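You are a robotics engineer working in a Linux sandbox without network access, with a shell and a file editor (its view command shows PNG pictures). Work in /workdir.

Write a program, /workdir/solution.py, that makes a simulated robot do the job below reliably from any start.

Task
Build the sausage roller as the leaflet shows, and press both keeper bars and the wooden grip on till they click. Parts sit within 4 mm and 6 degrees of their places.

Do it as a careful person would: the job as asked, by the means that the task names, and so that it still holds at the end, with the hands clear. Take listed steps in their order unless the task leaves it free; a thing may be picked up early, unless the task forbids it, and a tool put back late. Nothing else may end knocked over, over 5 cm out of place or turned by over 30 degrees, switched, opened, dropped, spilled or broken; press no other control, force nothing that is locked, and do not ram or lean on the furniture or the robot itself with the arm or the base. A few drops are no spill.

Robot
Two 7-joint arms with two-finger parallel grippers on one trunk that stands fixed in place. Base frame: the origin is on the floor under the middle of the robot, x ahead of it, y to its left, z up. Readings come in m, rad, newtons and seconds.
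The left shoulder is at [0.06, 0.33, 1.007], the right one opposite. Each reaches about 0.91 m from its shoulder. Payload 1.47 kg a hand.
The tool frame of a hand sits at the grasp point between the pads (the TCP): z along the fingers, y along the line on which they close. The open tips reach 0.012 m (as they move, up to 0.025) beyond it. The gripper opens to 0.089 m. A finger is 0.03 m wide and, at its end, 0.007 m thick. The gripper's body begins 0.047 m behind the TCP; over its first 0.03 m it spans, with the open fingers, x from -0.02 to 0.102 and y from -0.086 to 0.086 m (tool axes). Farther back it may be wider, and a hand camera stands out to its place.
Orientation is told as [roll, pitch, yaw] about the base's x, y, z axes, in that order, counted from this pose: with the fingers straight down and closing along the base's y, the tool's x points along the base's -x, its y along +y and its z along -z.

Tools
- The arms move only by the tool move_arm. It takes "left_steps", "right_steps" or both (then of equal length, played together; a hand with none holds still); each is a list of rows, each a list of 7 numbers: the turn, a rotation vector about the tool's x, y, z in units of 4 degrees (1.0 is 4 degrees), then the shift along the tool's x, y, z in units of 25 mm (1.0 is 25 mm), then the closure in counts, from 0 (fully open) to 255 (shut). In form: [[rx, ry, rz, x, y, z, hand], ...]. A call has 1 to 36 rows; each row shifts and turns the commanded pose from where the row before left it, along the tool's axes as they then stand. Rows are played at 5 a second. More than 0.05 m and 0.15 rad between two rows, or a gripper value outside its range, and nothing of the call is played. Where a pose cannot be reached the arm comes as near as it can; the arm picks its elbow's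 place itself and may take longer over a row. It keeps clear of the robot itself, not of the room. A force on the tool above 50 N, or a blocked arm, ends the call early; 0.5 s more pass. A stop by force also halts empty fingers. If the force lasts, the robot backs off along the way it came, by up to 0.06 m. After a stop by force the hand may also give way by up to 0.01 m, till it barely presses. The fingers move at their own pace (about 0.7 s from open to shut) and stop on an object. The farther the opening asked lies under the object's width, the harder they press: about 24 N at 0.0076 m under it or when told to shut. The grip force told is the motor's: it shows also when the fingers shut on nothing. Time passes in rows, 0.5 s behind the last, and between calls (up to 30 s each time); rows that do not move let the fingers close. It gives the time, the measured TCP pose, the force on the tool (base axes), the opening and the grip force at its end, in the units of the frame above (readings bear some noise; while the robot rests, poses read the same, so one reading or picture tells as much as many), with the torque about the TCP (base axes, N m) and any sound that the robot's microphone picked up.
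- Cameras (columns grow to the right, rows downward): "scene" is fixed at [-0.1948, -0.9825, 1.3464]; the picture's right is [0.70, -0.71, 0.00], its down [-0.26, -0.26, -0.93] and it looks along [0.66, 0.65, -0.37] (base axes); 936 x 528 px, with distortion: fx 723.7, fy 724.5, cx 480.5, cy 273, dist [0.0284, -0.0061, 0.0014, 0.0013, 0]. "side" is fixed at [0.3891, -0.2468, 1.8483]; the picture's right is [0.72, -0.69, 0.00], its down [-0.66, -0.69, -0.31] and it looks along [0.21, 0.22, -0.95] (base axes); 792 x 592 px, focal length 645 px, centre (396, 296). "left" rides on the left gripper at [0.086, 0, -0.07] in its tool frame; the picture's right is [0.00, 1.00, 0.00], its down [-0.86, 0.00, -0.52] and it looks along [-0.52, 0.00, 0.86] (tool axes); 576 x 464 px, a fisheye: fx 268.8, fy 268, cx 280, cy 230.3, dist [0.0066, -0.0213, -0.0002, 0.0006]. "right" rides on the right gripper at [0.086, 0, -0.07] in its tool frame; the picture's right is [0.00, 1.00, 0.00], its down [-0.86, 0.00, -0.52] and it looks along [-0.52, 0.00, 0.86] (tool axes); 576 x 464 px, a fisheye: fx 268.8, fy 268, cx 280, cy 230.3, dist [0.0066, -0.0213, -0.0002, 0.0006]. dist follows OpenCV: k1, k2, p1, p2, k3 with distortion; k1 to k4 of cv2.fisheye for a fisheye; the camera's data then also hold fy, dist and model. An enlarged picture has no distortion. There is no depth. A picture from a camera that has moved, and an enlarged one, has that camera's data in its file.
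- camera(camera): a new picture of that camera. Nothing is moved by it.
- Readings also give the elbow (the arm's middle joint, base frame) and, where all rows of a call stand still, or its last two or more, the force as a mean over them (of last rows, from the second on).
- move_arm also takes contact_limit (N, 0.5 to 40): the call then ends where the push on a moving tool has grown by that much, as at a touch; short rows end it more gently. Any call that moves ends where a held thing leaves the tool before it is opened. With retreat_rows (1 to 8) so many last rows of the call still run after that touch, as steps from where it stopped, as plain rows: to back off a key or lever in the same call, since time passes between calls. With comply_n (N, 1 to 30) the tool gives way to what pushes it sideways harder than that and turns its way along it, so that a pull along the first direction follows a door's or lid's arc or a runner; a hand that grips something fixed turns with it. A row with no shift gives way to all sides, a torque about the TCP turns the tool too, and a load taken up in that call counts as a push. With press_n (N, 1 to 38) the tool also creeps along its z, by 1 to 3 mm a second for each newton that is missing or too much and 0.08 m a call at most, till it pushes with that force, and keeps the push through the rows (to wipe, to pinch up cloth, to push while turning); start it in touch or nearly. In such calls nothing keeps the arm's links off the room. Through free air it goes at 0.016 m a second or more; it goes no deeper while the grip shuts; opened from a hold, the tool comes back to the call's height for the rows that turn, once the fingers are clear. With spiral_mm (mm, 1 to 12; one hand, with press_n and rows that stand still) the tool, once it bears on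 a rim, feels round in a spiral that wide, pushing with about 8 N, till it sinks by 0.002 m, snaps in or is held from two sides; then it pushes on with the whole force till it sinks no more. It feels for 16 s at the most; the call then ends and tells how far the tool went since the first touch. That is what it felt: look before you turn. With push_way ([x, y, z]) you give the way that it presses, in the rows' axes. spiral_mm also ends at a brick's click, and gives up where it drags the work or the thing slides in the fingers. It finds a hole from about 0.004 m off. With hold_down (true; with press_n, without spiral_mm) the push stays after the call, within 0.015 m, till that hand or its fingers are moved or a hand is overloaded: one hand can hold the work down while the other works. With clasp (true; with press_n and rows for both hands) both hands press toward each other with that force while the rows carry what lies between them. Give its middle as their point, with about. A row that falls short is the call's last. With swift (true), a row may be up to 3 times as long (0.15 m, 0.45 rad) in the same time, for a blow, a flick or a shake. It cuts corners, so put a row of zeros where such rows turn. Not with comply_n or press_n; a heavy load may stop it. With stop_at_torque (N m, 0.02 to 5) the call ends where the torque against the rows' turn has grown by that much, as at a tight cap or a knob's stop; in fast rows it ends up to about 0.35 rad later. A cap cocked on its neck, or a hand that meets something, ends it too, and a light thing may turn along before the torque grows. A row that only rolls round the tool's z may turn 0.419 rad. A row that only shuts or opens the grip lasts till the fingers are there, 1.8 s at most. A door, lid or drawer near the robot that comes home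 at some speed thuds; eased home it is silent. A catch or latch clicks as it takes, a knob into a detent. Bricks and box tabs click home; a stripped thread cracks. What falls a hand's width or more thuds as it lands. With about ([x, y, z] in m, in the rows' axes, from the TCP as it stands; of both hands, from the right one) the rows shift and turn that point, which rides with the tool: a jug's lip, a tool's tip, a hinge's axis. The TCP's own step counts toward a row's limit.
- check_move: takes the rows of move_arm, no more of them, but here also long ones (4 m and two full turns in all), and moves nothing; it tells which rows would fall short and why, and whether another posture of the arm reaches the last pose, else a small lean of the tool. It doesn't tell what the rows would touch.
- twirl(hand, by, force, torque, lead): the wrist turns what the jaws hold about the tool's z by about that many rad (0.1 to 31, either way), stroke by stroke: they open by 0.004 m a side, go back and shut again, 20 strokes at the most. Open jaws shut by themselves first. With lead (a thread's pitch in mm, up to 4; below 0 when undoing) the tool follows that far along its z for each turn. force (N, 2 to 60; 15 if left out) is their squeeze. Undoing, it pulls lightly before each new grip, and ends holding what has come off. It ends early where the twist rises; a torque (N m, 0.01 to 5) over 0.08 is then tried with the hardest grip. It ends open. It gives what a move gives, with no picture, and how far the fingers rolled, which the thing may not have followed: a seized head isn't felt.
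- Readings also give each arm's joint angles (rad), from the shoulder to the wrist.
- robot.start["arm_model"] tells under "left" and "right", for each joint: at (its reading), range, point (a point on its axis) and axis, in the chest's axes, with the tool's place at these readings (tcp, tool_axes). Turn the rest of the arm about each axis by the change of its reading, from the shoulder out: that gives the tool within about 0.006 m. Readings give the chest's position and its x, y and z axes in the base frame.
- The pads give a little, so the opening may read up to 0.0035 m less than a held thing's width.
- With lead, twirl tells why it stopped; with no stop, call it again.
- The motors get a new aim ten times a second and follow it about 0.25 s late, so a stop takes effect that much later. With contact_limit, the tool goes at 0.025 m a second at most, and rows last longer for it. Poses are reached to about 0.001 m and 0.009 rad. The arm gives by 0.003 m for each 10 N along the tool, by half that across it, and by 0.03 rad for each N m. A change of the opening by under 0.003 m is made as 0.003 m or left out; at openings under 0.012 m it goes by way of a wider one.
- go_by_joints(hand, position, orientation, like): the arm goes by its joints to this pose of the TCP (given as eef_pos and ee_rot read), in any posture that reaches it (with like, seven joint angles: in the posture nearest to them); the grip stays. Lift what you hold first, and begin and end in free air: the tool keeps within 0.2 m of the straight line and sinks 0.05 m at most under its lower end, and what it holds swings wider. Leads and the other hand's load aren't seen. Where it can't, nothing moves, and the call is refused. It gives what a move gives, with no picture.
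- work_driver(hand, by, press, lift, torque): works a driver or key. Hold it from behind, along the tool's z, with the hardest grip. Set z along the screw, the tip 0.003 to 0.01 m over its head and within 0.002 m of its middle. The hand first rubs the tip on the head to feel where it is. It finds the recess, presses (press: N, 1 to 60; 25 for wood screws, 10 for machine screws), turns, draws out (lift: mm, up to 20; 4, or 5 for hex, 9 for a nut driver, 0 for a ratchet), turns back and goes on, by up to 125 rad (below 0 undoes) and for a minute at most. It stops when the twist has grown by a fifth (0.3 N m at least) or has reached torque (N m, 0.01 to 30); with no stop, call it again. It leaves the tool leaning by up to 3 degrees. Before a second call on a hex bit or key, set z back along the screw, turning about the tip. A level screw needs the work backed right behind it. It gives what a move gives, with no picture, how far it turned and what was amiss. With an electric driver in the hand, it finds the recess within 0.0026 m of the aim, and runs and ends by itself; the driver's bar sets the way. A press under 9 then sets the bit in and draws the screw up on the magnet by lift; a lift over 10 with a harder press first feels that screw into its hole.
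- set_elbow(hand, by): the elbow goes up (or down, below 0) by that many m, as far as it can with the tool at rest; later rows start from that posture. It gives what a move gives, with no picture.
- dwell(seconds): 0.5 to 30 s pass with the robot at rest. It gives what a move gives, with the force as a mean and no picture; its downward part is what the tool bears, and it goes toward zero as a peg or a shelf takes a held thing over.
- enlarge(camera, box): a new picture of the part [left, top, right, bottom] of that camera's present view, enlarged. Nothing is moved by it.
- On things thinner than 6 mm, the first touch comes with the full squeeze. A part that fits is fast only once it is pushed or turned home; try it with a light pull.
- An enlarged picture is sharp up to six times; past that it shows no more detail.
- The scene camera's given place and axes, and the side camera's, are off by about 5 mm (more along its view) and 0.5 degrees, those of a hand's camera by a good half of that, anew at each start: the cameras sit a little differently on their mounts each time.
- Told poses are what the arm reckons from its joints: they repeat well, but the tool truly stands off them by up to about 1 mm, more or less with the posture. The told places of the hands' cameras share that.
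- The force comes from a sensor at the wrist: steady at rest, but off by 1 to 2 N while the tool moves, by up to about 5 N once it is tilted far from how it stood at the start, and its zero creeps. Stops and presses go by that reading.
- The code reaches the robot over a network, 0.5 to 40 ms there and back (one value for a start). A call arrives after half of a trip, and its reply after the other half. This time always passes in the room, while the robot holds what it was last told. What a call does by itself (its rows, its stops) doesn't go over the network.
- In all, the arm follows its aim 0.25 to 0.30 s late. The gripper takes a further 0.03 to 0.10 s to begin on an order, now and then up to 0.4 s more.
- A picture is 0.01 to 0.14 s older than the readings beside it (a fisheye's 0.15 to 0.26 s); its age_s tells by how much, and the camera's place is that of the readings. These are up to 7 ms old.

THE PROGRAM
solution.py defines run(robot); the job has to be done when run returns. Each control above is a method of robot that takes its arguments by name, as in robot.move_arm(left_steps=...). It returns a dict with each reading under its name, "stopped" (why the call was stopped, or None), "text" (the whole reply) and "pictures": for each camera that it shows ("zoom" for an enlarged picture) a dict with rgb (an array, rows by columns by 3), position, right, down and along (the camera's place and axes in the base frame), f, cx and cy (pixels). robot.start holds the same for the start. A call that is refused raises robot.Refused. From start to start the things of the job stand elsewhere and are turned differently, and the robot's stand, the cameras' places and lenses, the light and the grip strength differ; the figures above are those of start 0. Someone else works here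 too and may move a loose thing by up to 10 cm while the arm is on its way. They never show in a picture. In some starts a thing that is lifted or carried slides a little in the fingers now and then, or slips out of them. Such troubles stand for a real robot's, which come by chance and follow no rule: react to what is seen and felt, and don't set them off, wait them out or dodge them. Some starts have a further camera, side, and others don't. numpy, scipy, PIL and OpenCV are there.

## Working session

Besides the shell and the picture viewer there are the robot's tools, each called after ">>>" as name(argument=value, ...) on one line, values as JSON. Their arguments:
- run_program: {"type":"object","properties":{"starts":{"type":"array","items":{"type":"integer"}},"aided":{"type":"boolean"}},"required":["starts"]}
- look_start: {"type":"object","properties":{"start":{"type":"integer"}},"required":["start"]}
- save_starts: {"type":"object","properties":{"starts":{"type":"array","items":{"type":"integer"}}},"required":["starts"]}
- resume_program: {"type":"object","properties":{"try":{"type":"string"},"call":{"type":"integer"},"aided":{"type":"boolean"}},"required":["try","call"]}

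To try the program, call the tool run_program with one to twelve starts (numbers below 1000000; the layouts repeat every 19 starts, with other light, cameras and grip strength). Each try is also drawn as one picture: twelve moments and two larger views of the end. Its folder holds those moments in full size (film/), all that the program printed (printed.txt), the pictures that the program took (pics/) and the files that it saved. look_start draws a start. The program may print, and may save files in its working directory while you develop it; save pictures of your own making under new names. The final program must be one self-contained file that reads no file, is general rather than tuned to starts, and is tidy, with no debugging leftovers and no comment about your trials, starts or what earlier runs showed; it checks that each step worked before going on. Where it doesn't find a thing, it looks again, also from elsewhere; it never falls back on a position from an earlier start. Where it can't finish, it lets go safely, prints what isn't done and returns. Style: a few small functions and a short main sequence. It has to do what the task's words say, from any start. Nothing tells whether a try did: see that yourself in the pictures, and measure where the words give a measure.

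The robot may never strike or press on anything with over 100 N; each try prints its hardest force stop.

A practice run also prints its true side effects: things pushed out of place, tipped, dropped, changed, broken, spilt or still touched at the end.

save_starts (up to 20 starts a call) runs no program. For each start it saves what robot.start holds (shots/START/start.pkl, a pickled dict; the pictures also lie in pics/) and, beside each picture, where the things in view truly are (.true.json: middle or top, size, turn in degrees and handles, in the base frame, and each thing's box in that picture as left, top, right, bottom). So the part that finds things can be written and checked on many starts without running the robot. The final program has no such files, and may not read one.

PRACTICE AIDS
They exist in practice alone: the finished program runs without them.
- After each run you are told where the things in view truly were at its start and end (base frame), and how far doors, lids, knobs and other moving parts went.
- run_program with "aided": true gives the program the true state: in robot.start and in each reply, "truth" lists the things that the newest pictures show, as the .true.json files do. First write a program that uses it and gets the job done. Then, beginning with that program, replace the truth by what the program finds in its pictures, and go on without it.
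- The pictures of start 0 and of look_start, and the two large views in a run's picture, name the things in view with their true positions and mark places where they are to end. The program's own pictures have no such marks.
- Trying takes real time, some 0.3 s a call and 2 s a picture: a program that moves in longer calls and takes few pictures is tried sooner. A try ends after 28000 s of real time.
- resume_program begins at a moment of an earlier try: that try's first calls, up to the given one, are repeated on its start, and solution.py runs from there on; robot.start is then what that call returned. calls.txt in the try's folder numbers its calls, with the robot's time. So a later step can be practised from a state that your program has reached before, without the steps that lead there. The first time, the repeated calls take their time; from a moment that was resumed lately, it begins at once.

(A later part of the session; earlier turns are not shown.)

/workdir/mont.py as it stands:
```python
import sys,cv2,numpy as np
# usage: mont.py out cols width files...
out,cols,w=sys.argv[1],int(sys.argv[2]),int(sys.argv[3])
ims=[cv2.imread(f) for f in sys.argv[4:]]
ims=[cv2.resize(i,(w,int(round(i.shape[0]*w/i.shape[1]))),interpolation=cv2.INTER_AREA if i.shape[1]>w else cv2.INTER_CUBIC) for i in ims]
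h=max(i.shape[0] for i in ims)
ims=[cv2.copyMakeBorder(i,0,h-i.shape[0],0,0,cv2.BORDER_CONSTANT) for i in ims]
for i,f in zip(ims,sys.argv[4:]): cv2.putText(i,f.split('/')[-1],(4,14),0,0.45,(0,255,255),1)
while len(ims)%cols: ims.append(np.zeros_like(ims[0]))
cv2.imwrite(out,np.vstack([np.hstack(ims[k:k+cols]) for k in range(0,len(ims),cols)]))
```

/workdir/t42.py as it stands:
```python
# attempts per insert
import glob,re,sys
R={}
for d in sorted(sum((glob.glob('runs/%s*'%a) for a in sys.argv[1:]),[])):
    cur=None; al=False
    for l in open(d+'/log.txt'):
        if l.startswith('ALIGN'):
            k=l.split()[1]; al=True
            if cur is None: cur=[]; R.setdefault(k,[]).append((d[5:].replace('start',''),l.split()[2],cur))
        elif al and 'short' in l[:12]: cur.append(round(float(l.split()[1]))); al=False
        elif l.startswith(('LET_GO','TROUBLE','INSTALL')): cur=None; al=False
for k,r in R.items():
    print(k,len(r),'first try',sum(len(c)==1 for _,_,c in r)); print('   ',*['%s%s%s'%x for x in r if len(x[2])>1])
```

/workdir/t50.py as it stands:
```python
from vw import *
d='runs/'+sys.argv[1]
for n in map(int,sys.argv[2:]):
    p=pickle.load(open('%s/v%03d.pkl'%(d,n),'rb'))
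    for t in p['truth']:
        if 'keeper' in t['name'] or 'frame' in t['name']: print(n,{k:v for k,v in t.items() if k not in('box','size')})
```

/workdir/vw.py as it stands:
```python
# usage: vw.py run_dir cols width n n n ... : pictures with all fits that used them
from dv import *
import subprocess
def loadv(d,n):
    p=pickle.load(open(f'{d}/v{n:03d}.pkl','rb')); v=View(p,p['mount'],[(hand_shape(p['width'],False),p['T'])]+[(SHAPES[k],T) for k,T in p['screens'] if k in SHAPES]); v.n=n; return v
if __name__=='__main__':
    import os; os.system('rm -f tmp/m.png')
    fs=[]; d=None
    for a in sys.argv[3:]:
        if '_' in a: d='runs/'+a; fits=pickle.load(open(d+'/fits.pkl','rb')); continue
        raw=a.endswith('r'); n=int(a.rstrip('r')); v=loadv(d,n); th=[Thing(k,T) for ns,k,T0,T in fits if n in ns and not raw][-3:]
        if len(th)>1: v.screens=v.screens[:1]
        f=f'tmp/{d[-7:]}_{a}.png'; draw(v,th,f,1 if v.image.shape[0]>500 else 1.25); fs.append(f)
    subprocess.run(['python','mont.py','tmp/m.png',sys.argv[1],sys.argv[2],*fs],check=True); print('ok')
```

View /workdir/tmp/m.png

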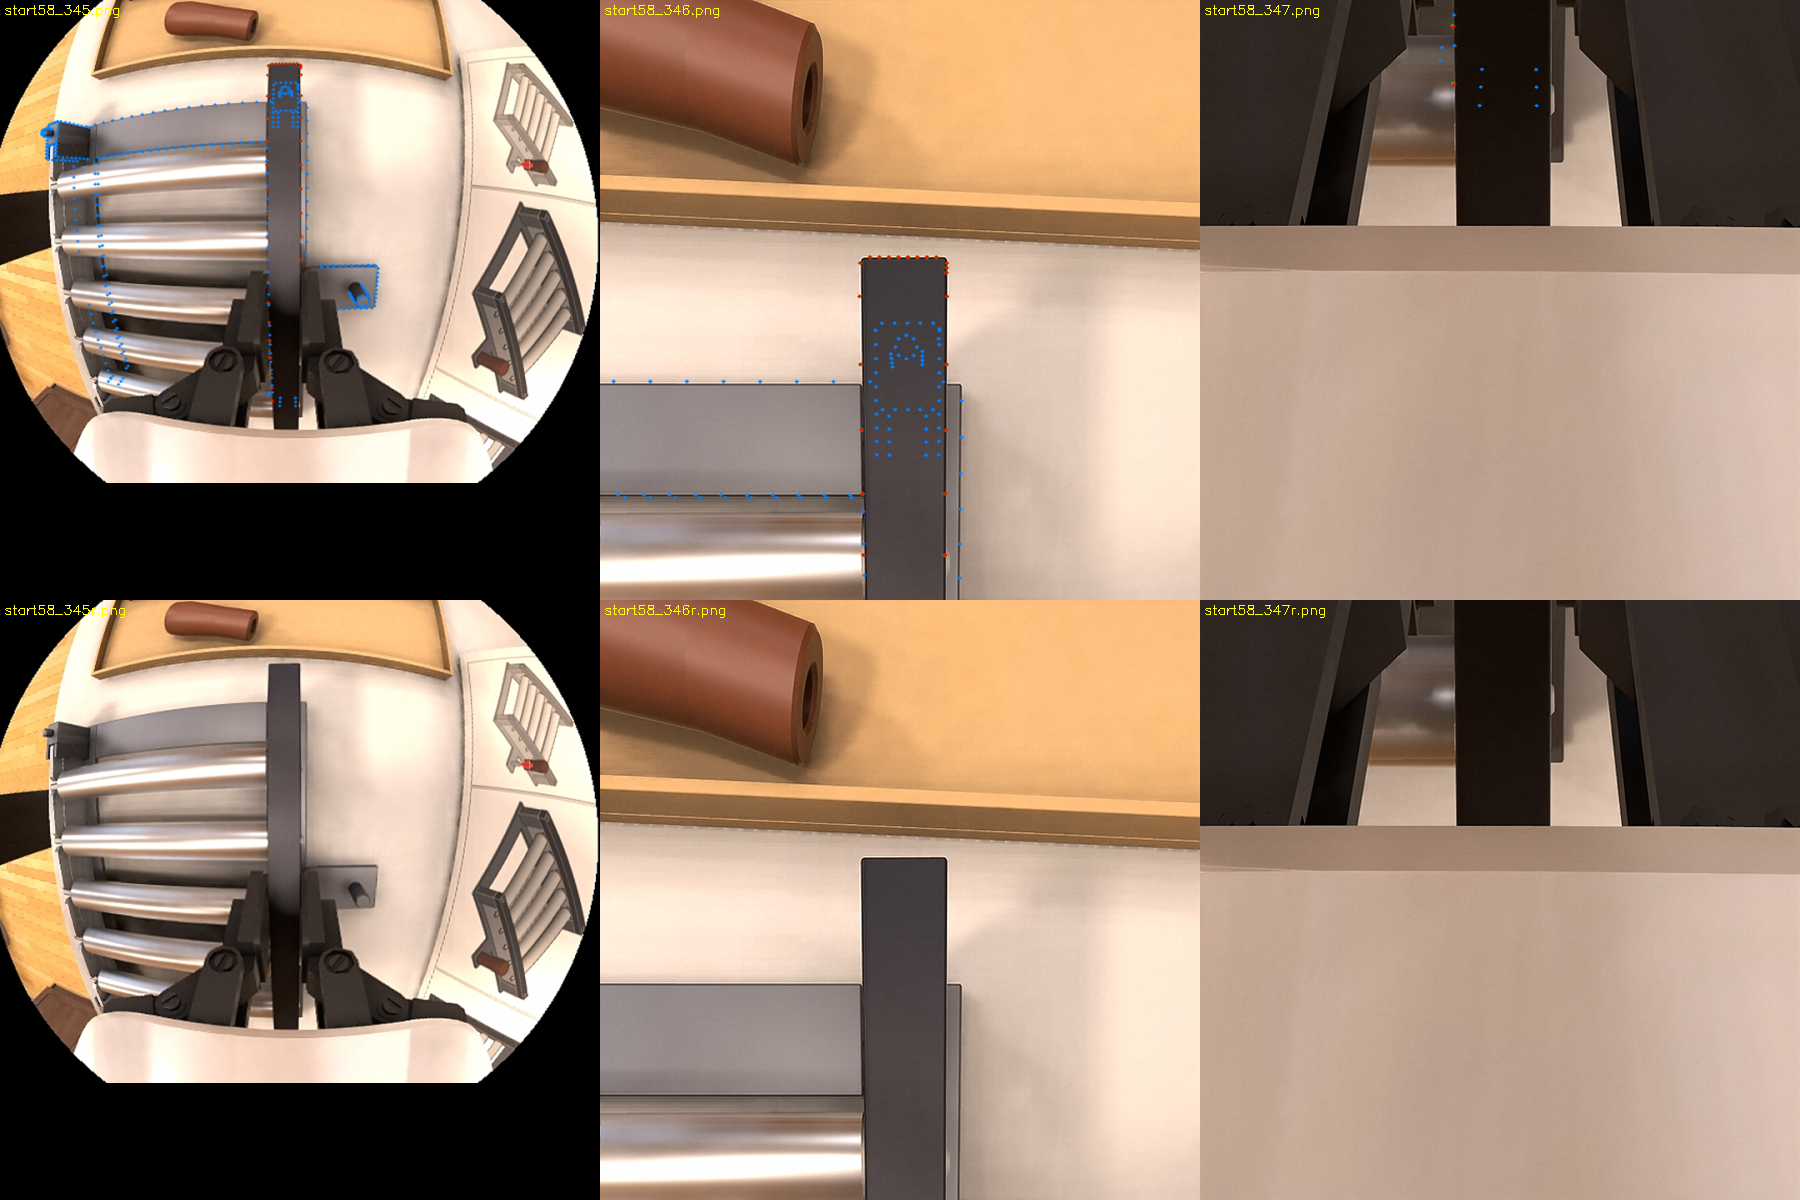

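```bash
cd /workdir && export OMP_NUM_THREADS=1; grep -n 'PICK bar\|locate.*bar\|LOOSE\|SHIFT\|PRESS' runs/024_start58/log.txt | cut -c1-260; python t50.py 024_start58 300 ; cat src/e_find.py
```

```text
59:    locate [36] bar (678.8,268.6,751.2|-0.0,-0.1,0.6) from (679.3,269.4,750.9|0.0,0.0,0.4) 0.96 
60:    locate [37] bar (678.5,313.6,751.4|0.0,0.1,0.5) from (678.5,314.6,751.0|0.0,0.0,0.4) 0.92 
71:LOOSE [] rail(678.2,358.8,763.4|0.2,-0.1,0.6)0.88 roller(659.9,-289.4,754.3|0.1,-0.1,85.8)0.83 roller(882.5,-392.1,750.4|0.1,-0.1,77.6)0.83 rail(677.7,403.7,763.5|0.1,-0.1,0.6)0.85 roller(712.0,-293.2,754.4|0.1,-0.1,85.8)0.80 roller(608.0,-285.7,754.4|0.1,-
315:SHIFT roller(882.5,-392.1,750.4|0.1,-0.1,77.6) #223
360:    locate [252] bar (668.2,312.8,750.9|-90.0,0.0,0.8) from (668.4,313.5,751.0|0.0,0.0,0.7) 0.84 
361:    locate [253] bar (678.8,267.8,751.1|-0.0,-0.1,0.8) from (679.3,268.5,750.8|0.0,0.0,0.6) 0.96 
368:LOOSE [1, 0, 6, 5, 4, 3] roller(803.1,-444.9,749.3|-7.0,0.7,77.5)0.86P bar(678.8,267.8,751.1|-0.0,-0.1,0.8)0.96 grip(642.5,204.6,756.8|-0.3,-2.8,167.1)0.67 bar(668.2,312.8,750.9|-90.0,0.0,0.8)0.84
423:PICK bar(668.2,312.8,750.9|-90.0,0.0,0.8) #296
427:    locate [300, 301, 302] bar (674.2,313.6,751.3|-90.0,-0.1,0.7) from (668.2,312.8,750.9|-90.0,0.0,0.8) 0.75 
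439:PICK bar(635.7,-5.8,843.5|-45.1,-3.8,176.4) #311
441:    locate [313, 314, 315] bar (636.8,-3.3,842.5|-49.6,-3.7,176.6) from (635.7,-5.8,843.5|-45.1,-3.8,176.4) 0.91 P
592:    locate [410] bar (679.0,268.0,751.2|-0.0,-0.1,0.7) from (679.5,268.7,750.9|0.0,0.0,0.6) 0.95 
598:    locate [414] bar (666.6,-366.2,751.5|-90.0,0.1,176.2) from (670.1,-365.8,751.0|-0.0,0.0,176.1) 0.97 
599:LOOSE [1, 0, 6, 5, 4, 3, 2] bar(666.6,-366.2,751.5|-90.0,0.1,176.2)0.97 bar(679.0,268.0,751.2|-0.0,-0.1,0.7)0.95 grip(642.6,204.8,756.9|-0.3,-2.7,167.1)0.69
601:PICK bar(679.0,268.0,751.2|-0.0,-0.1,0.7) #414
603:    locate [416, 417, 418] bar (678.6,268.8,751.5|-0.1,-0.2,0.7) from (679.0,268.0,751.2|-0.0,-0.1,0.7) 0.94 
685:PRESS_HOME bar(707.7,17.0,791.8|-0.0,0.0,93.1) #475
693:SHIFT bar(666.6,-366.2,751.5|-90.0,0.1,176.2) #480
694:PICK bar(666.6,-366.2,751.5|-90.0,0.1,176.2) #480
698:    locate [484, 485, 486] bar (667.2,-366.4,751.6|-89.9,0.0,176.2) from (666.6,-366.2,751.5|-90.0,0.1,176.2) 0.92 
713:PICK bar(680.0,-300.0,751.0|-90.0,-0.0,180.0) #495
715:    locate [497, 498, 499] bar (680.1,-300.4,751.8|-90.0,0.0,-179.7) from (680.0,-300.0,751.0|-90.0,-0.0,180.0) 0.88 
727:PICK bar(581.5,-2.2,853.1|-45.1,1.5,1.9) #508
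729:    locate [510, 511, 512] bar (581.8,-4.9,852.7|-47.6,1.3,1.8) from (581.5,-2.2,853.1|-45.1,1.5,1.9) 0.95 P
785:PRESS_HOME bar(544.0,7.9,791.3|0.0,0.0,93.1) #552
794:SHIFT bar(544.0,7.9,791.3|-180.0,0.0,93.1) #558
795:PICK bar(544.0,7.9,791.3|-180.0,0.0,93.1) #558
797:    locate [560, 561, 562] bar (543.2,9.2,792.0|-180.0,0.2,93.1) from (544.0,7.9,791.3|-180.0,0.0,93.1) 0.84 
809:PICK bar(642.4,6.2,847.9|-134.6,-0.1,-179.7) #571
811:    locate [573, 574, 575] bar (642.2,9.1,846.7|-134.3,-0.7,-179.5) from (642.4,6.2,847.9|-134.6,-0.1,-179.7) 0.92 P
833:PICK bar(680.0,-300.0,751.0|-90.0,0.0,180.0) #590
835:    locate [592, 593, 594] bar (679.6,-299.3,751.6|-90.0,0.1,179.9) from (680.0,-300.0,751.0|-90.0,0.0,180.0) 0.91 
847:PICK bar(581.6,-2.6,852.9|-45.2,1.7,1.9) #603
849:    locate [605, 606, 607] bar (582.5,-5.9,850.9|-43.1,1.1,2.1) from (581.6,-2.6,852.9|-45.2,1.7,1.9) 0.93 P
939:PRESS_HOME bar(543.6,8.3,792.0|-0.0,0.1,93.1) #671
1001:PRESS_HOME grip(755.5,19.0,777.6|95.5,-90.0,-92.5) #712
300 {'name': 'sausage roller frame', 'centre': [0.651, 0.014, 0.767], 'yaw': 3.0, 'tilt': 0, 'foot_top_z': [0.74, 0.794]}
300 {'name': 'black keeper bar', 'centre': [0.678, 0.314, 0.751], 'yaw': -89.0, 'tilt': 0, 'foot_top_z': [0.744, 0.758]}
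300 {'name': 'black keeper bar', 'centre': [0.679, 0.269, 0.751], 'yaw': -89.0, 'tilt': 0, 'foot_top_z': [0.744, 0.758]}
# Finding things

PARTS = ("rail", "roller", "bar", "grip")
# The scores from which a thing is worth a closer look, and from which it is surely there.
LIKELY = {"frame": 0.35, "rail tray": 0.6, "roller tray": 0.6, "rail": 0.38, "bar": 0.5, "roller": 0.45, "grip": 0.5}
SURE = {"frame": 0.6, "rail": 0.62, "bar": 0.82, "roller": 0.57, "grip": 0.6}
LIFTS = (10, 20, 30, 40, 50)


class Bench:
    """What is known of the things on the table."""

    def __init__(self, robot):
        self.arms = [Arm(robot, "left"), Arm(robot, "right")]
        self.frame, self.surveys, self.surveyed, self.drawn_near = None, 0, False, False
        self.trays, self.loose, self.filled, self.snags, self.doubted = [], [], [], [], []

    def seated(self, seat):
        return Thing(SEATS[seat][0], self.frame.T @ SEATS[seat][1])

    def built(self):
        return [self.frame, *map(self.seated, self.filled)]

    def things(self, but=None):
        return [thing for thing in self.built() + self.trays + self.loose + self.snags if thing is not but]

    def hands(self, but):
        return [Thing("hand", arm.T, shape=hand_shape(arm.width)) for arm in self.arms if arm is not but]

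    def missing(self, *kinds):
        return [seat for seat, (kind, _) in enumerate(SEATS) if kind in kinds and seat not in self.filled]

    def due(self):
        """The kind of part that the leaflet asks for next."""
        return SEATS[self.missing(*PARTS)[0]][0]

    def sure(self, *kinds):
        return [part for part in self.loose if part.kind in kinds and part.score > SURE[part.kind]]

    def lacks(self, kind):
        return len(self.sure(kind)) < len(self.missing(kind))

    def support(self, spot):
        """The height of the table or tray floor at a spot."""
        return TABLE + 4 * any(tray.distance(np.array([[spot[0], spot[1], TABLE + 2]])) < 0 for tray in self.trays)

    def add(self, part):
        """Note a part that was seen; of those that exclude each other, or are too many, the surest stay."""
        for seat in self.missing("rail", "roller"):
            if part.kind == SEATS[seat][0] and part.score > SURE[part.kind] and apart(part, self.seated(seat)) < 4:
                return self.filled.append(seat)
        part.score -= 0.03 * (part.doubt == PERCHED) + 0.07 * sum(apart(part, other) < 12 for other in self.doubted)
        parts, self.loose = sorted([*self.loose, part], key=lambda part: SURE[part.kind] - part.score), []
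        for part in parts:
            room = sum(other.kind == part.kind for other in self.loose) < len(self.missing(part.kind))
            if room and not clashes(part, self.built() + self.loose):
                self.loose.append(part)


def apart(a, b, view=None):
    """How far the ends of two parts of a kind lie from each other, in space or in a view's pixels."""
    p, q = (view.pixels(part.ends()) if view else part.ends() for part in (a, b))
    return min(norm(p - q[::k], axis=1).max() for k in SIGNS) if a.kind == b.kind else np.inf


def rests_on(part, things):
    """Whether both halves of a part lie low or on one of the things, and neither in the table."""
    reach, core = BODY[part.kind][2] + 4, part.core()
    borne = [half[:, 2].min() < TABLE + 22 + reach or any(thing.distance(half, reach) < reach for thing in things)
             for half in (core[:26], core[-26:])]
    return (all(borne) or part.kind == "grip") and sunk(part) < 5


def detect(bench, view, kind, lifts=(0,)):
    """What looks like a thing of this kind on the table under a view, or so high above it; the surest first."""
    found, eye = [], view.T[:3, 3]
    for (_, rest, heights), lift in product([rest for rest in RESTS if rest[0] == kind], lifts):
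        for score, T in search(view, kind, rest, heights, TABLE + 2 + lift):
            if score > LIKELY[kind]:
                rise = 0 if lift else (bench.support(T[:, 3]) if kind in PARTS else TABLE) - TABLE - 2
                T = pose(rise * (eye - T[:3, 3]) / (eye - T[:3, 3])[2]) @ T
                found.append(fit([view], kind, T, PERCHED if lift else LYING, heading(T)))
                found[-1].score = (found[-1].score + score) / 2
    return sorted((thing for thing in found if thing.score > LIKELY[kind]), key=SCORE, reverse=True)


def scan(bench, arm, T, kinds, lifts):
    """Look over the table from a tool pose for the parts that are lacking, at each through a closer picture."""
    arm.travel(T, 150, rest=3)
    view = arm.look(bench.built())
    for kind in filter(bench.lacks, kinds):
        tried = []
        for part in detect(bench, view, kind, lifts):
            known = bench.built() + bench.sure(*PARTS)
            if bench.lacks(kind) and len(tried) < 4 + len(bench.missing(kind)) and not clashes(part, known, -6):
                if all(apart(part, other, view) > 9 for other in known + tried):
                    tried.append(part)
                    closer = arm.look(known, part.T[:3, 3], 2.2 * HALF_LENGTH[kind] + 40)
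                    part = locate([closer], part, known + bench.trays + bench.snags)
                    if part.score > SURE[kind] - 0.15 and rests_on(part, bench.things()):
                        bench.add(part)


def over_middle(arm):
    return camera_over([600, 20 * arm.outward], 320, 180 - 30 * arm.outward)


def level(T):
    return pose([*T[:2, 3], TABLE], heading(T))


def find_frame(bench, arm):
    """Look for the frame from over the middle of the table, then from each side."""
    for shift in (0, 150, -120):
        arm.travel(pose(shift * arm.outward * Y) @ over_middle(arm), 150, rest=3)
        view = arm.look()
        frames = []
        for frame in detect(bench, view, "frame")[:3] + [bench.frame] * bool(bench.frame):
            screened = View(view.data, arm.mount, view.screens + [(SHAPES[SEATS[seat][0]], frame.T @ SEATS[seat][1])
                                                                  for seat in bench.filled])
            frames.append(refit([screened], "frame", level(frame.T), LYING if arm.calibrated else FREE))
        frame = max(frames, key=SCORE, default=None)
        if frame and frame.score > 0.55:
            bench.frame = Thing("frame", level(frame.T), LYING)
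            return view
    raise Trouble("the frame was not found")


def calibrate(bench, arm):
    """Find how the hand's camera sits on its mount, from four different views of the frame."""
    views = [arm.look(), find_frame(bench, arm)]
    for yaw in (-120, 60):
        spot = bench.frame.T[:2, 3] + [-50, 40 * arm.outward]
        arm.go(pose([min(spot[0], 630), spot[1], TABLE + 190], pointing(0, 0, 180 + yaw * arm.outward)), rest=3)
        views.append(arm.look())
    arm.park()
    told = views[0].T
    for reach in (14, 14, 8, 4):
        frame = fit(views, "frame", bench.frame.T, (9, 9, 0.01, 0.01, 0.01, 3), reach=reach,
                    mount_spread=(3, 3, 4, 0.3, 0.3, 0.3))
        bench.frame.T = frame.T
    if frame.score < 0.6:
        raise Trouble(f"the {arm.side} camera could not be calibrated")
    arm.mount, arm.calibrated = inv(told) @ views[0].T, True


def find_trays(bench):
    """One tray stands on each side; which is which shows by their sizes."""
    views = [arm.look() for arm in bench.arms]
    sides = [[tray for kind in ("rail tray", "roller tray") for tray in detect(bench, view, kind)] for view in views]
    pairs = [pair for pair in product(*sides) if pair[0].kind != pair[1].kind]
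    bench.trays = list(max(pairs, key=lambda pair: pair[0].score + pair[1].score, default=bench.trays))


def review_rollers(bench, arm):
    """Till a bar keeps them down, a falling part may knock rollers out of their notches."""
    for seat in bench.filled[:]:
        if SEATS[seat][0] == "roller" and len(bench.missing("bar")) == 2:
            roller = bench.seated(seat)
            view = arm.look(bench.built()[:3], roller.T[:3, 3], 230)
            if evidence([view], fit([view], "roller", roller.T, 6 * [0.6])) < 0.5:
                bench.filled.remove(seat)


def survey(bench):
    """Find the frame, the trays and the loose parts afresh, and hunt for those that are due if any are lacking."""
    left, right = bench.arms
    for arm in bench.arms:
        if not arm.calibrated:
            calibrate(bench, arm)
    find_trays(bench)
    find_frame(bench, left)
    review_rollers(bench, left)
    bench.loose, due = [], [bench.due()]
    first = [(left, left.home), (right, right.home), (left, over_middle(left))]
    others = [(right, pose([60, -80, 0]) @ over_middle(right)), (left, pose([60, 130, 0]) @ over_middle(left)),
              *((arm, pose([40, 180 * arm.outward, 0]) @ arm.home) for arm in bench.arms)]
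    others = [(arm, pose(50 * turn(137 * bench.surveys * Z) @ X) @ T) for arm, T in others]
    for places, kinds, lifts in ((first, PARTS, [0]), (first[::-1], due, LIFTS), (others, due, [0, *LIFTS])):
        for arm, T in places:
            if any(map(bench.lacks, kinds)):
                bench.arms[arm is left].park()
                scan(bench, arm, arm.drawn_in(T), kinds, lifts)
    if not bench.snags:
        bench.snags = [Thing("holder", rail.T @ pose([x, 0, -11]), shape=box_shape(6, 6, 9))
                       for rail in bench.sure("rail") for x in both(71) if rail.T[2, 2] > 0.95]
    for arm in bench.arms:
        arm.park()
    bench.surveys, bench.surveyed = bench.surveys + 1, True
```

```bash
cd /workdir && cat > solution.py <<'E'
import numpy as np
from scipy.spatial.transform import Rotation
def run(robot):
    s=robot.start
    R=Rotation.from_euler('xyz',s['right_ee_rot']).as_matrix()@np.diag([-1.,1,-1])
    way=(-np.array([0,0,1.])@R).tolist()
    print(s['t'],s['right_eef_pos'])
    r=robot.move_arm(right_steps=[[0,0,0,0,0,0,241.2]]*3,press_n=10,spiral_mm=8,push_way=way)
    print({k:v for k,v in r.items() if k not in('pictures','truth','text') and not k.startswith(('left','chest'))})
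    print([l for l in r['text'].split('\n') if not l.startswith(('left','right','chest'))])
    r=robot.camera(camera='right')
    print([t for t in r['truth'] if 'keeper' in t['name'] or 'frame' in t['name']])
E
grep -n '#4[2-4][0-9] ' runs/024_start58/log.txt | cut -c1-170 | head -30; python vw.py 3 600 024_start58 252 300 301 302 252r 301r
```

```text
605:  #420 t674 l n14 (667.5,268.8,777.0|0.2,25.2,-179.6) w23.6 F[ 0.1 -0.3 -0.1] q6,32,-2,117,-12,4,17 conta5   
607:  #421 t675 l n2 (667.5,268.9,777.1|0.2,25.2,-179.5) w14.0 F[ 0.2 -0.4  0.5] q6,32,-2,117,-12,4,17    
608:  #422 t677 l n4 (668.3,268.5,801.9|0.2,25.2,-179.5) w14.0 F[-0.2 -0.4 -1.1] q6,28,0,118,-11,8,17 conta8   
609:  #423 t680 l n15 (708.2,26.7,860.6|0.2,25.0,93.1) w14.0 F[-0.1 -0.6 -1.3] q-3,55,38,66,-9,54,-64    
610:  #424 t682 l n6 (707.5,26.6,840.3|0.1,25.0,93.2) w14.0 F[-0.1 -0.4 -1.5] q-3,56,37,68,-9,52,-64 conta8   
617:  #428 t684 l n3 (707.0,28.6,831.4|-0.2,26.0,93.0) w14.0 F[ 0.1 -0.7 -1.5] q-4,57,38,70,-9,50,-65 conta8   
618:  #429 t685 l n3 (707.2,28.9,831.5|-0.2,26.0,92.5) w14.0 F[-0.2 -0.5 -1.4] q-4,57,38,69,-9,50,-66 conta8   
624:  #433 t687 l n3 (707.0,30.7,825.5|0.0,29.0,92.7) w14.0 F[-1.  -0.8 -1.5] q-7,58,40,71,-7,48,-68 conta8   
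625:  #434 t688 l n7 (706.9,30.3,821.8|-0.0,28.7,92.7) w14.0 F[-0.6 -0.5 -0.2] q-6,58,39,71,-7,48,-68 conta6 stopped in row 5 (left hand): TOUCH  
627:  #435 t690 l n5 (707.7,31.2,831.0|0.0,28.9,92.6) w14.0 F[-0.2 -0.6 -1.2] q-7,57,40,71,-7,49,-68    
634:  #439 t692 l n3 (706.6,30.9,827.5|-0.4,29.0,92.4) w14.0 F[-0.1 -1.7  0.7] q-7,57,40,72,-7,48,-68 conta8   
640:  #443 t693 l n3 (706.7,31.4,828.5|-0.5,30.6,92.3) w14.0 F[-0.7 -3.   0.6] q-8,57,41,73,-6,46,-69 conta8   
641:  #444 t694 l n3 (706.6,31.5,828.7|-0.5,30.7,92.3) w14.0 F[-0.6 -3.7  0.5] q-8,57,41,73,-6,46,-69 conta8   
642:  #445 t696 l n3 (707.5,34.6,827.4|-0.3,30.4,92.4) w14.0 F[ 0.  -0.4 -0.8] q-8,58,41,72,-6,47,-70 conta8   
643:  #446 t697 l n3 (707.7,33.8,828.2|-0.3,30.6,92.4) w14.0 F[-0.3 -0.4 -1.3] q-8,58,41,72,-6,47,-70 conta8   
644:  #447 t698 l n3 (707.8,33.9,828.2|-0.3,30.6,92.4) w14.0 F[-0.2 -0.4 -1.3] q-8,58,41,72,-6,47,-70 conta8   
645:  #448 t699 l n3 (706.9,32.9,828.5|-0.3,30.6,92.4) w14.0 F[-0.2 -0.7 -1.3] q-8,58,41,72,-6,47,-69 conta8   
ok
```

>>> resume_program(try="024_start48", call=354, aided=true)

```text
start 48: the program ran to its end; ended at 651 s after 2 calls; force stops 0; side effects: sr keeper0 is still touched; sr roller3 is still touched; picture: runs/025_start48/film.png
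truly, at the start (base frame, m): sausage roller frame middle [0.685, -0.057, 0.767], turned 172.0 degrees; notched side rail middle [0.688, 0.367, 0.764], turned 3.0 degrees; notched side rail middle [0.69, 0.322, 0.764], turned 3.0 degrees; steel roller middle [0.621, -0.357, 0.755], turned -88.0 degrees; steel roller middle [0.673, -0.355, 0.755], turned -88.0 degrees; steel roller middle [0.725, -0.354, 0.755], turned -88.0 degrees; steel roller middle [0.777, -0.352, 0.755], turned -88.0 degrees; steel roller middle [0.829, -0.35, 0.755], turned -88.0 degrees; black keeper bar middle [0.692, 0.277, 0.751], turned -87.0 degrees; black keeper bar middle [0.694, 0.232, 0.751], turned -87.0 degrees; wooden roller grip middle [0.696, 0.184, 0.777], turned -87.0 degrees
truly, at the end (base frame, m): sausage roller frame middle [0.656, -0.055, 0.767], turned 173.0 degrees; notched side rail middle [0.763, -0.068, 0.765], turned -97.0 degrees; notched side rail middle [0.6, -0.049, 0.765], turned -97.0 degrees; steel roller middle [0.691, 0.02, 0.776], turned -7.0 degrees; steel roller middle [0.687, -0.019, 0.776], turned -7.0 degrees; steel roller middle [0.682, -0.059, 0.776], turned -7.0 degrees; steel roller middle [0.678, -0.099, 0.776], turned -7.0 degrees; steel roller middle [0.673, -0.138, 0.776], turned -7.0 degrees; black keeper bar middle [0.763, -0.067, 0.796], turned 173.0 degrees; black keeper bar middle [0.694, 0.231, 0.751], turned -87.0 degrees; wooden roller grip middle [0.696, 0.183, 0.777], turned -87.0 degrees; sausage roller leaflet middle [0.98, -0.05, 0.873], turned -90.0 degrees; roller tray middle [0.722, -0.354, 0.747], turned -88.0 degrees; roller rail tray middle [0.692, 0.273, 0.751], turned -87.0 degrees; burner tube middle [0.723, -0.37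, 0.597], turned -90.0 degrees; small grease cup middle [0.72, 0.188, 0.607], turned -90.0 degrees
646.1 [0.7574, -0.1073, 0.8201]
{'stopped': 'stopped in row 3 (right hand): it sank and bears again, or is held from two sides; the commanded pose is now the measured one', 't': 650.5, 'right_eef_pos': [0.7584, -0.103, 0.8142], 'right_ee_rot': [0.0, 0.555, -1.686], 'right_force': [0.7, 0.6, 0.6], 'right_mean force': [-0.4, 0.18, 5.42], 'right_ft_torque': [0.04, 0.1, 0.07], 'right_grip_width': 0.0139, 'right_grasp_force': 22.5, 'right_joint angles': [0.009, 1.047, 0.314, 1.038, 0.325, 0.949, -1.478], 'right_elbow': [0.3377, -0.3111, 1.1101], "right joints allow a turn about the tool's z of": [4.712, -1.745], 'the right tool went since the first touch': [0.0009, 0.0042, -0.0058], 'stopped in row 3 (right hand)': 'it sank and bears again, or is held from two sides; the commanded pose is now the measured one'}
['t: 650.5', 'the right tool went since the first touch: [0.0009, 0.0042, -0.0058]', 'stopped in row 3 (right hand): it sank and bears again, or is held from two sides; the commanded pose is now the measured one']
[{'name': 'sausage roller frame', 'centre': [0.656, -0.055, 0.767], 'size': [0.241, 0.256, 0.054], 'yaw': 173.0, 'tilt': 0, 'foot_top_z': [0.74, 0.794]}, {'name': 'black keeper bar', 'centre': [0.763, -0.067, 0.796], 'size': [0.014, 0.252, 0.014], 'yaw': 173.0, 'tilt': 0, 'foot_top_z': [0.788, 0.803]}, {'name': 'black keeper bar', 'centre': [0.694, 0.231, 0.751], 'size': [0.014, 0.252, 0.014], 'yaw': -87.0, 'tilt': 0, 'foot_top_z': [0.744, 0.758]}]
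```

View /workdir/tmp/m.png

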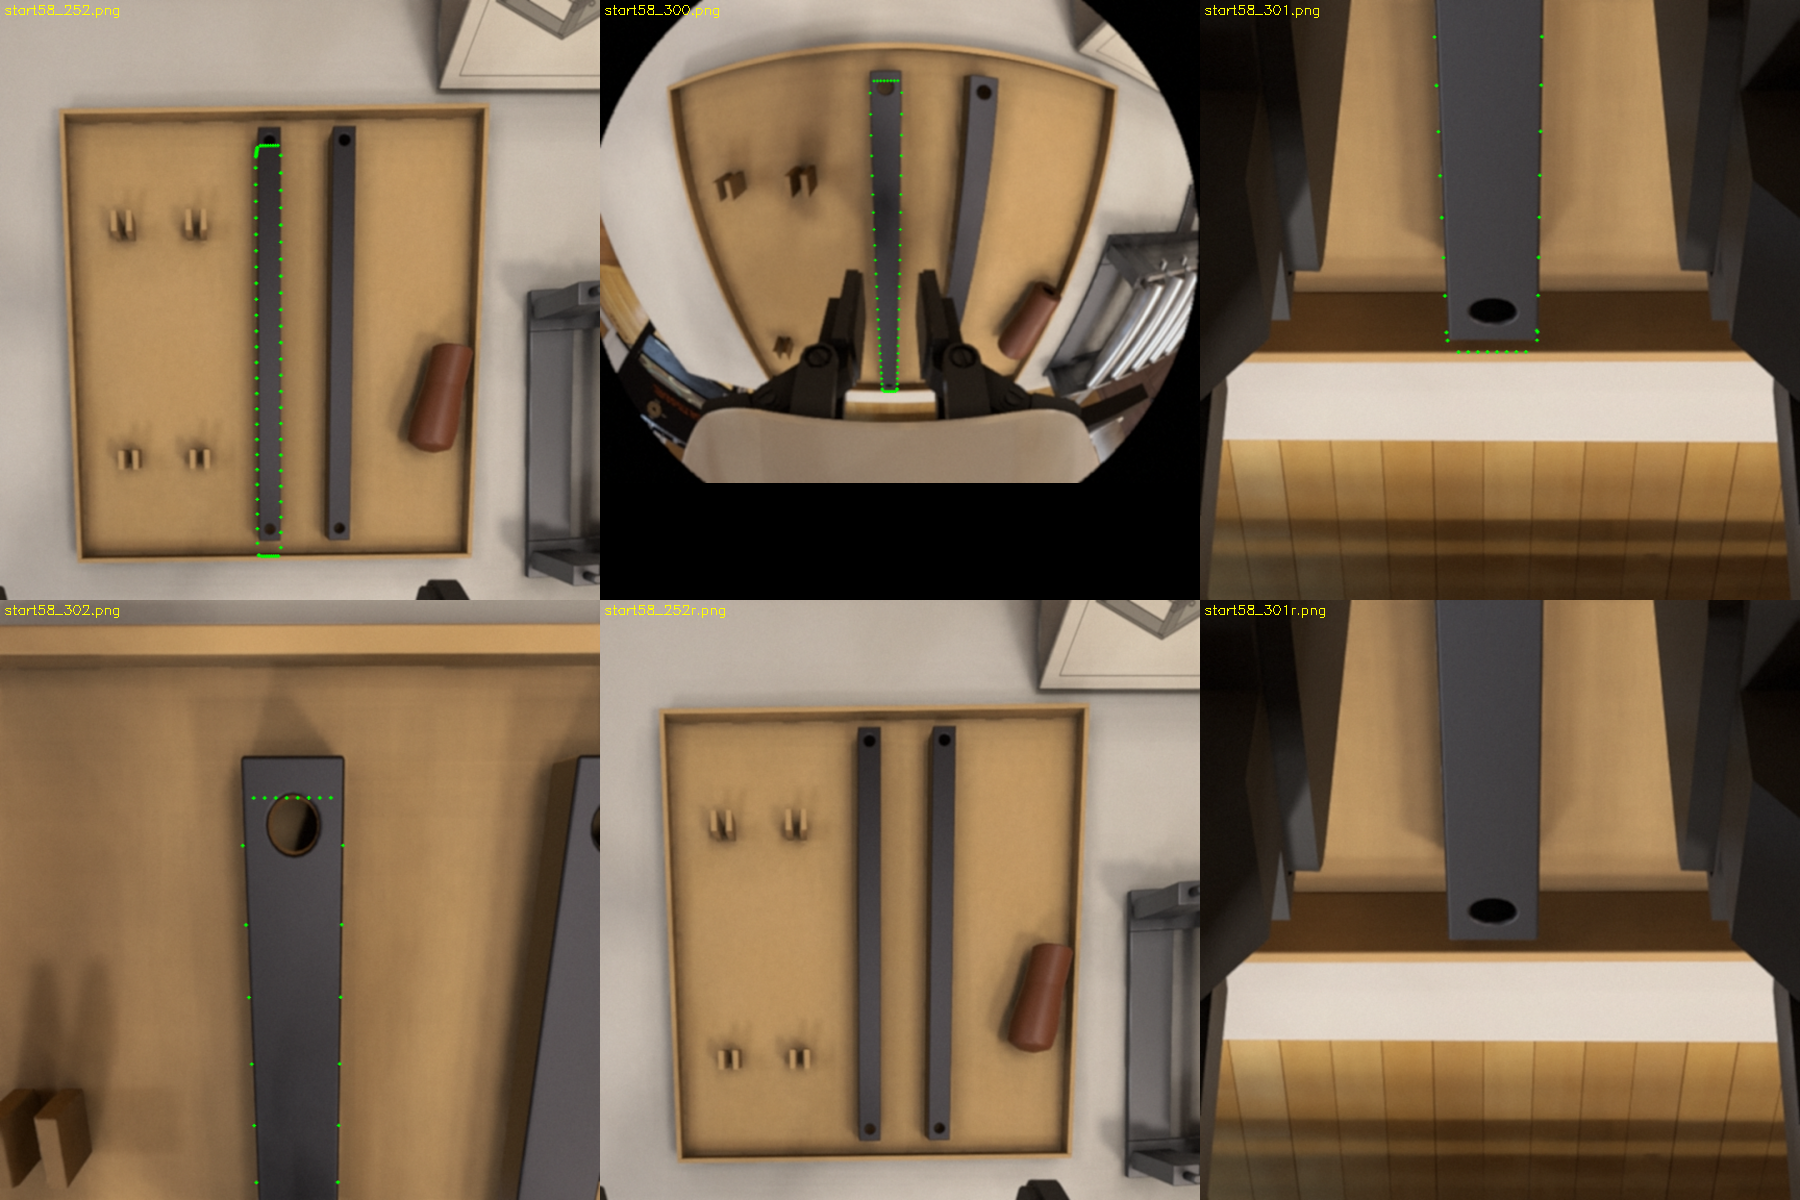

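```bash
cd /workdir && export OMP_NUM_THREADS=1; nproc; cat ed.py; cat dv.py | head -40; cat t44.py; python t42.py 019 020 021 023 | grep -A1 '^grip\|^roller'
```

```text
1
def sub(f,a,b,new):
    f='/workdir/'+f; s=open(f).read(); i=s.index(a); j=s.index(b,i+1) if b else len(s); open(f,'w').write(s[:i]+new+s[j:])
def rep(f,a,b):
    f='/workdir/'+f; s=open(f).read(); assert s.count(a)==1,(s.count(a),a); open(f,'w').write(s.replace(a,b))
import pickle,glob,json,time,sys
exec(''.join(open(f).read() for f in sorted(glob.glob('/workdir/src/*.py'))))
np.set_printoptions(suppress=True,linewidth=170,precision=2)
def mkview(p,mount=np.eye(4)): return View(p,mount,[(hand_shape(p['width'],False),p['T'])])
def show(t): return '%s(%.1f,%.1f,%.1f|%.1f) %.2f'%(t.kind,*t.T[:3,3],bearing(t.T[:3,0]),t.score)
def draw(v,things,out=None,s=1):
    im=cv2.resize(v.data['rgb'][:,:,::-1],None,fx=s,fy=s,interpolation=cv2.INTER_CUBIC)
    for n,t in enumerate(things):
        for u in v.pixels(v.edges(t.shape,t.T)[0]): cv2.circle(im,(int((u[0]+.5)*s*16-8),int((u[1]+.5)*s*16-8)),18,[(0,255,0),(0,0,255),(255,128,0)][n%3],-1,cv2.LINE_AA,4)
    if out: cv2.imwrite(out,im)
    return im
def truth(s):
    th={}
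    for f in glob.glob(f'/workdir/shots/{s%19}/pics/*.true.json'):
        for t in json.load(open(f))['things']: th[(t['name'],tuple(t['centre']))]=t
    return list(th.values())
def as_things(th):
    out=[]
    for t in th:
        n,c,y=t['name'],np.array(t['centre'])*1000,t['yaw']
        if 'frame' in n: out.append(Thing('frame',pose([*c[:2],740],turn(y*Z))@pose(-25.5*X)))
        elif 'tray' in n: out.append(Thing('rail tray' if 'rail' in n else 'roller tray',pose([*c[:2],740],turn((y+90)*Z))))
        elif 'rail' in n: out.append(Thing('rail',pose(c,turn(y*Z))))
        elif 'keeper' in n: out.append(Thing('bar',pose(c,turn((y+90)*Z))))
        elif 'steel' in n: out.append(Thing('roller',pose(c,turn(y*Z))))
        elif 'grip' in n: out.append(Thing('grip',pose(c,turn((y-90)*Z)@turn((t['tilt']-90)*Y))))
    return out
class Fake:
    def __init__(s,n): s.start=pickle.load(open(f'/workdir/shots/{n}/start.pkl','rb'))
# first look at align: free fit against a fit pinned to the grasp
from vw import *
import re,os
K={'rail':'side rail','roller':'steel','bar':'keeper','grip':'wooden'}
kind=sys.argv[1]; E=[]
for d in sorted(sum((glob.glob('runs/%s*'%a) for a in sys.argv[2:]),[])):
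    last=-99
    for l in open(d+'/log.txt'):
        m=re.search(r'ALIGN %s.*#(\d+)'%kind,l)
        if l.startswith('PICK'): last=-99
        if not m or last>0: continue
        n=last=int(m[1])
        if not os.path.exists('%s/state%03d.pkl'%(d,n)) or not os.path.exists('%s/v%03d.pkl'%(d,n+1)): continue
        s=pickle.load(open('%s/state%03d.pkl'%(d,n),'rb')); held=[a[1] for a in s['arms'] if a[0]==kind][0]
        vs=[loadv(d,k) for k in range(n+1,n+(3 if kind=='grip' else 4))]; H=vs[0].data['T']; A=H[:3,:3]; tr=vs[0].data['truth']
        if not tr: continue
        free=fit(vs,kind,fit(vs,kind,H@held,HELD,A).T,HELD,A)
        T=H@held; P=(3,0.5,0.03,0.3,0.02,1)
        pin=fit(vs,kind,fit(vs,kind,T,P,heading(T)).T,P,heading(T))
        ts=[t for t in tr if K[kind] in t['name']]; t=min(ts,key=lambda t:norm(np.array(t['centre'])*1000-T[:3,3])); c=np.array(t['centre'])*1000
        L=heading(H); e=[((x[:3,3]-c)@L) for x in (T,free.T,pin.T)]
        tilt=lambda T:np.degrees(np.arcsin((T[:3,0]*np.sign(T[:3,0]@L[:,0]))[2]))
        print(d[5:].replace('start',''),n,'t%d'%t['tilt'],'nominal',e[0][[0,2]].round(1),'free',e[1][[0,2]].round(1),'%.2f'%free.score,'dtilt %.1f'%(tilt(free.T)-tilt(T)),'pin',e[2][[0,2]].round(1),'%.2f'%pin.score,flush=True)
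        if t['tilt']<20: E.append(e)
E=np.array(E); print('mean',E.mean(0)[:,[0,2]],'sd',E.std(0)[:,[0,2]])
roller 113 first try 95
    020_28#328[9, 8, 5, 5, 8, 6] 020_30#649[12, 11, 12, 11, 10, 12] 020_30#922[12, 10, 13, 12, 10, 12]
--
grip 15 first try 12
   
```

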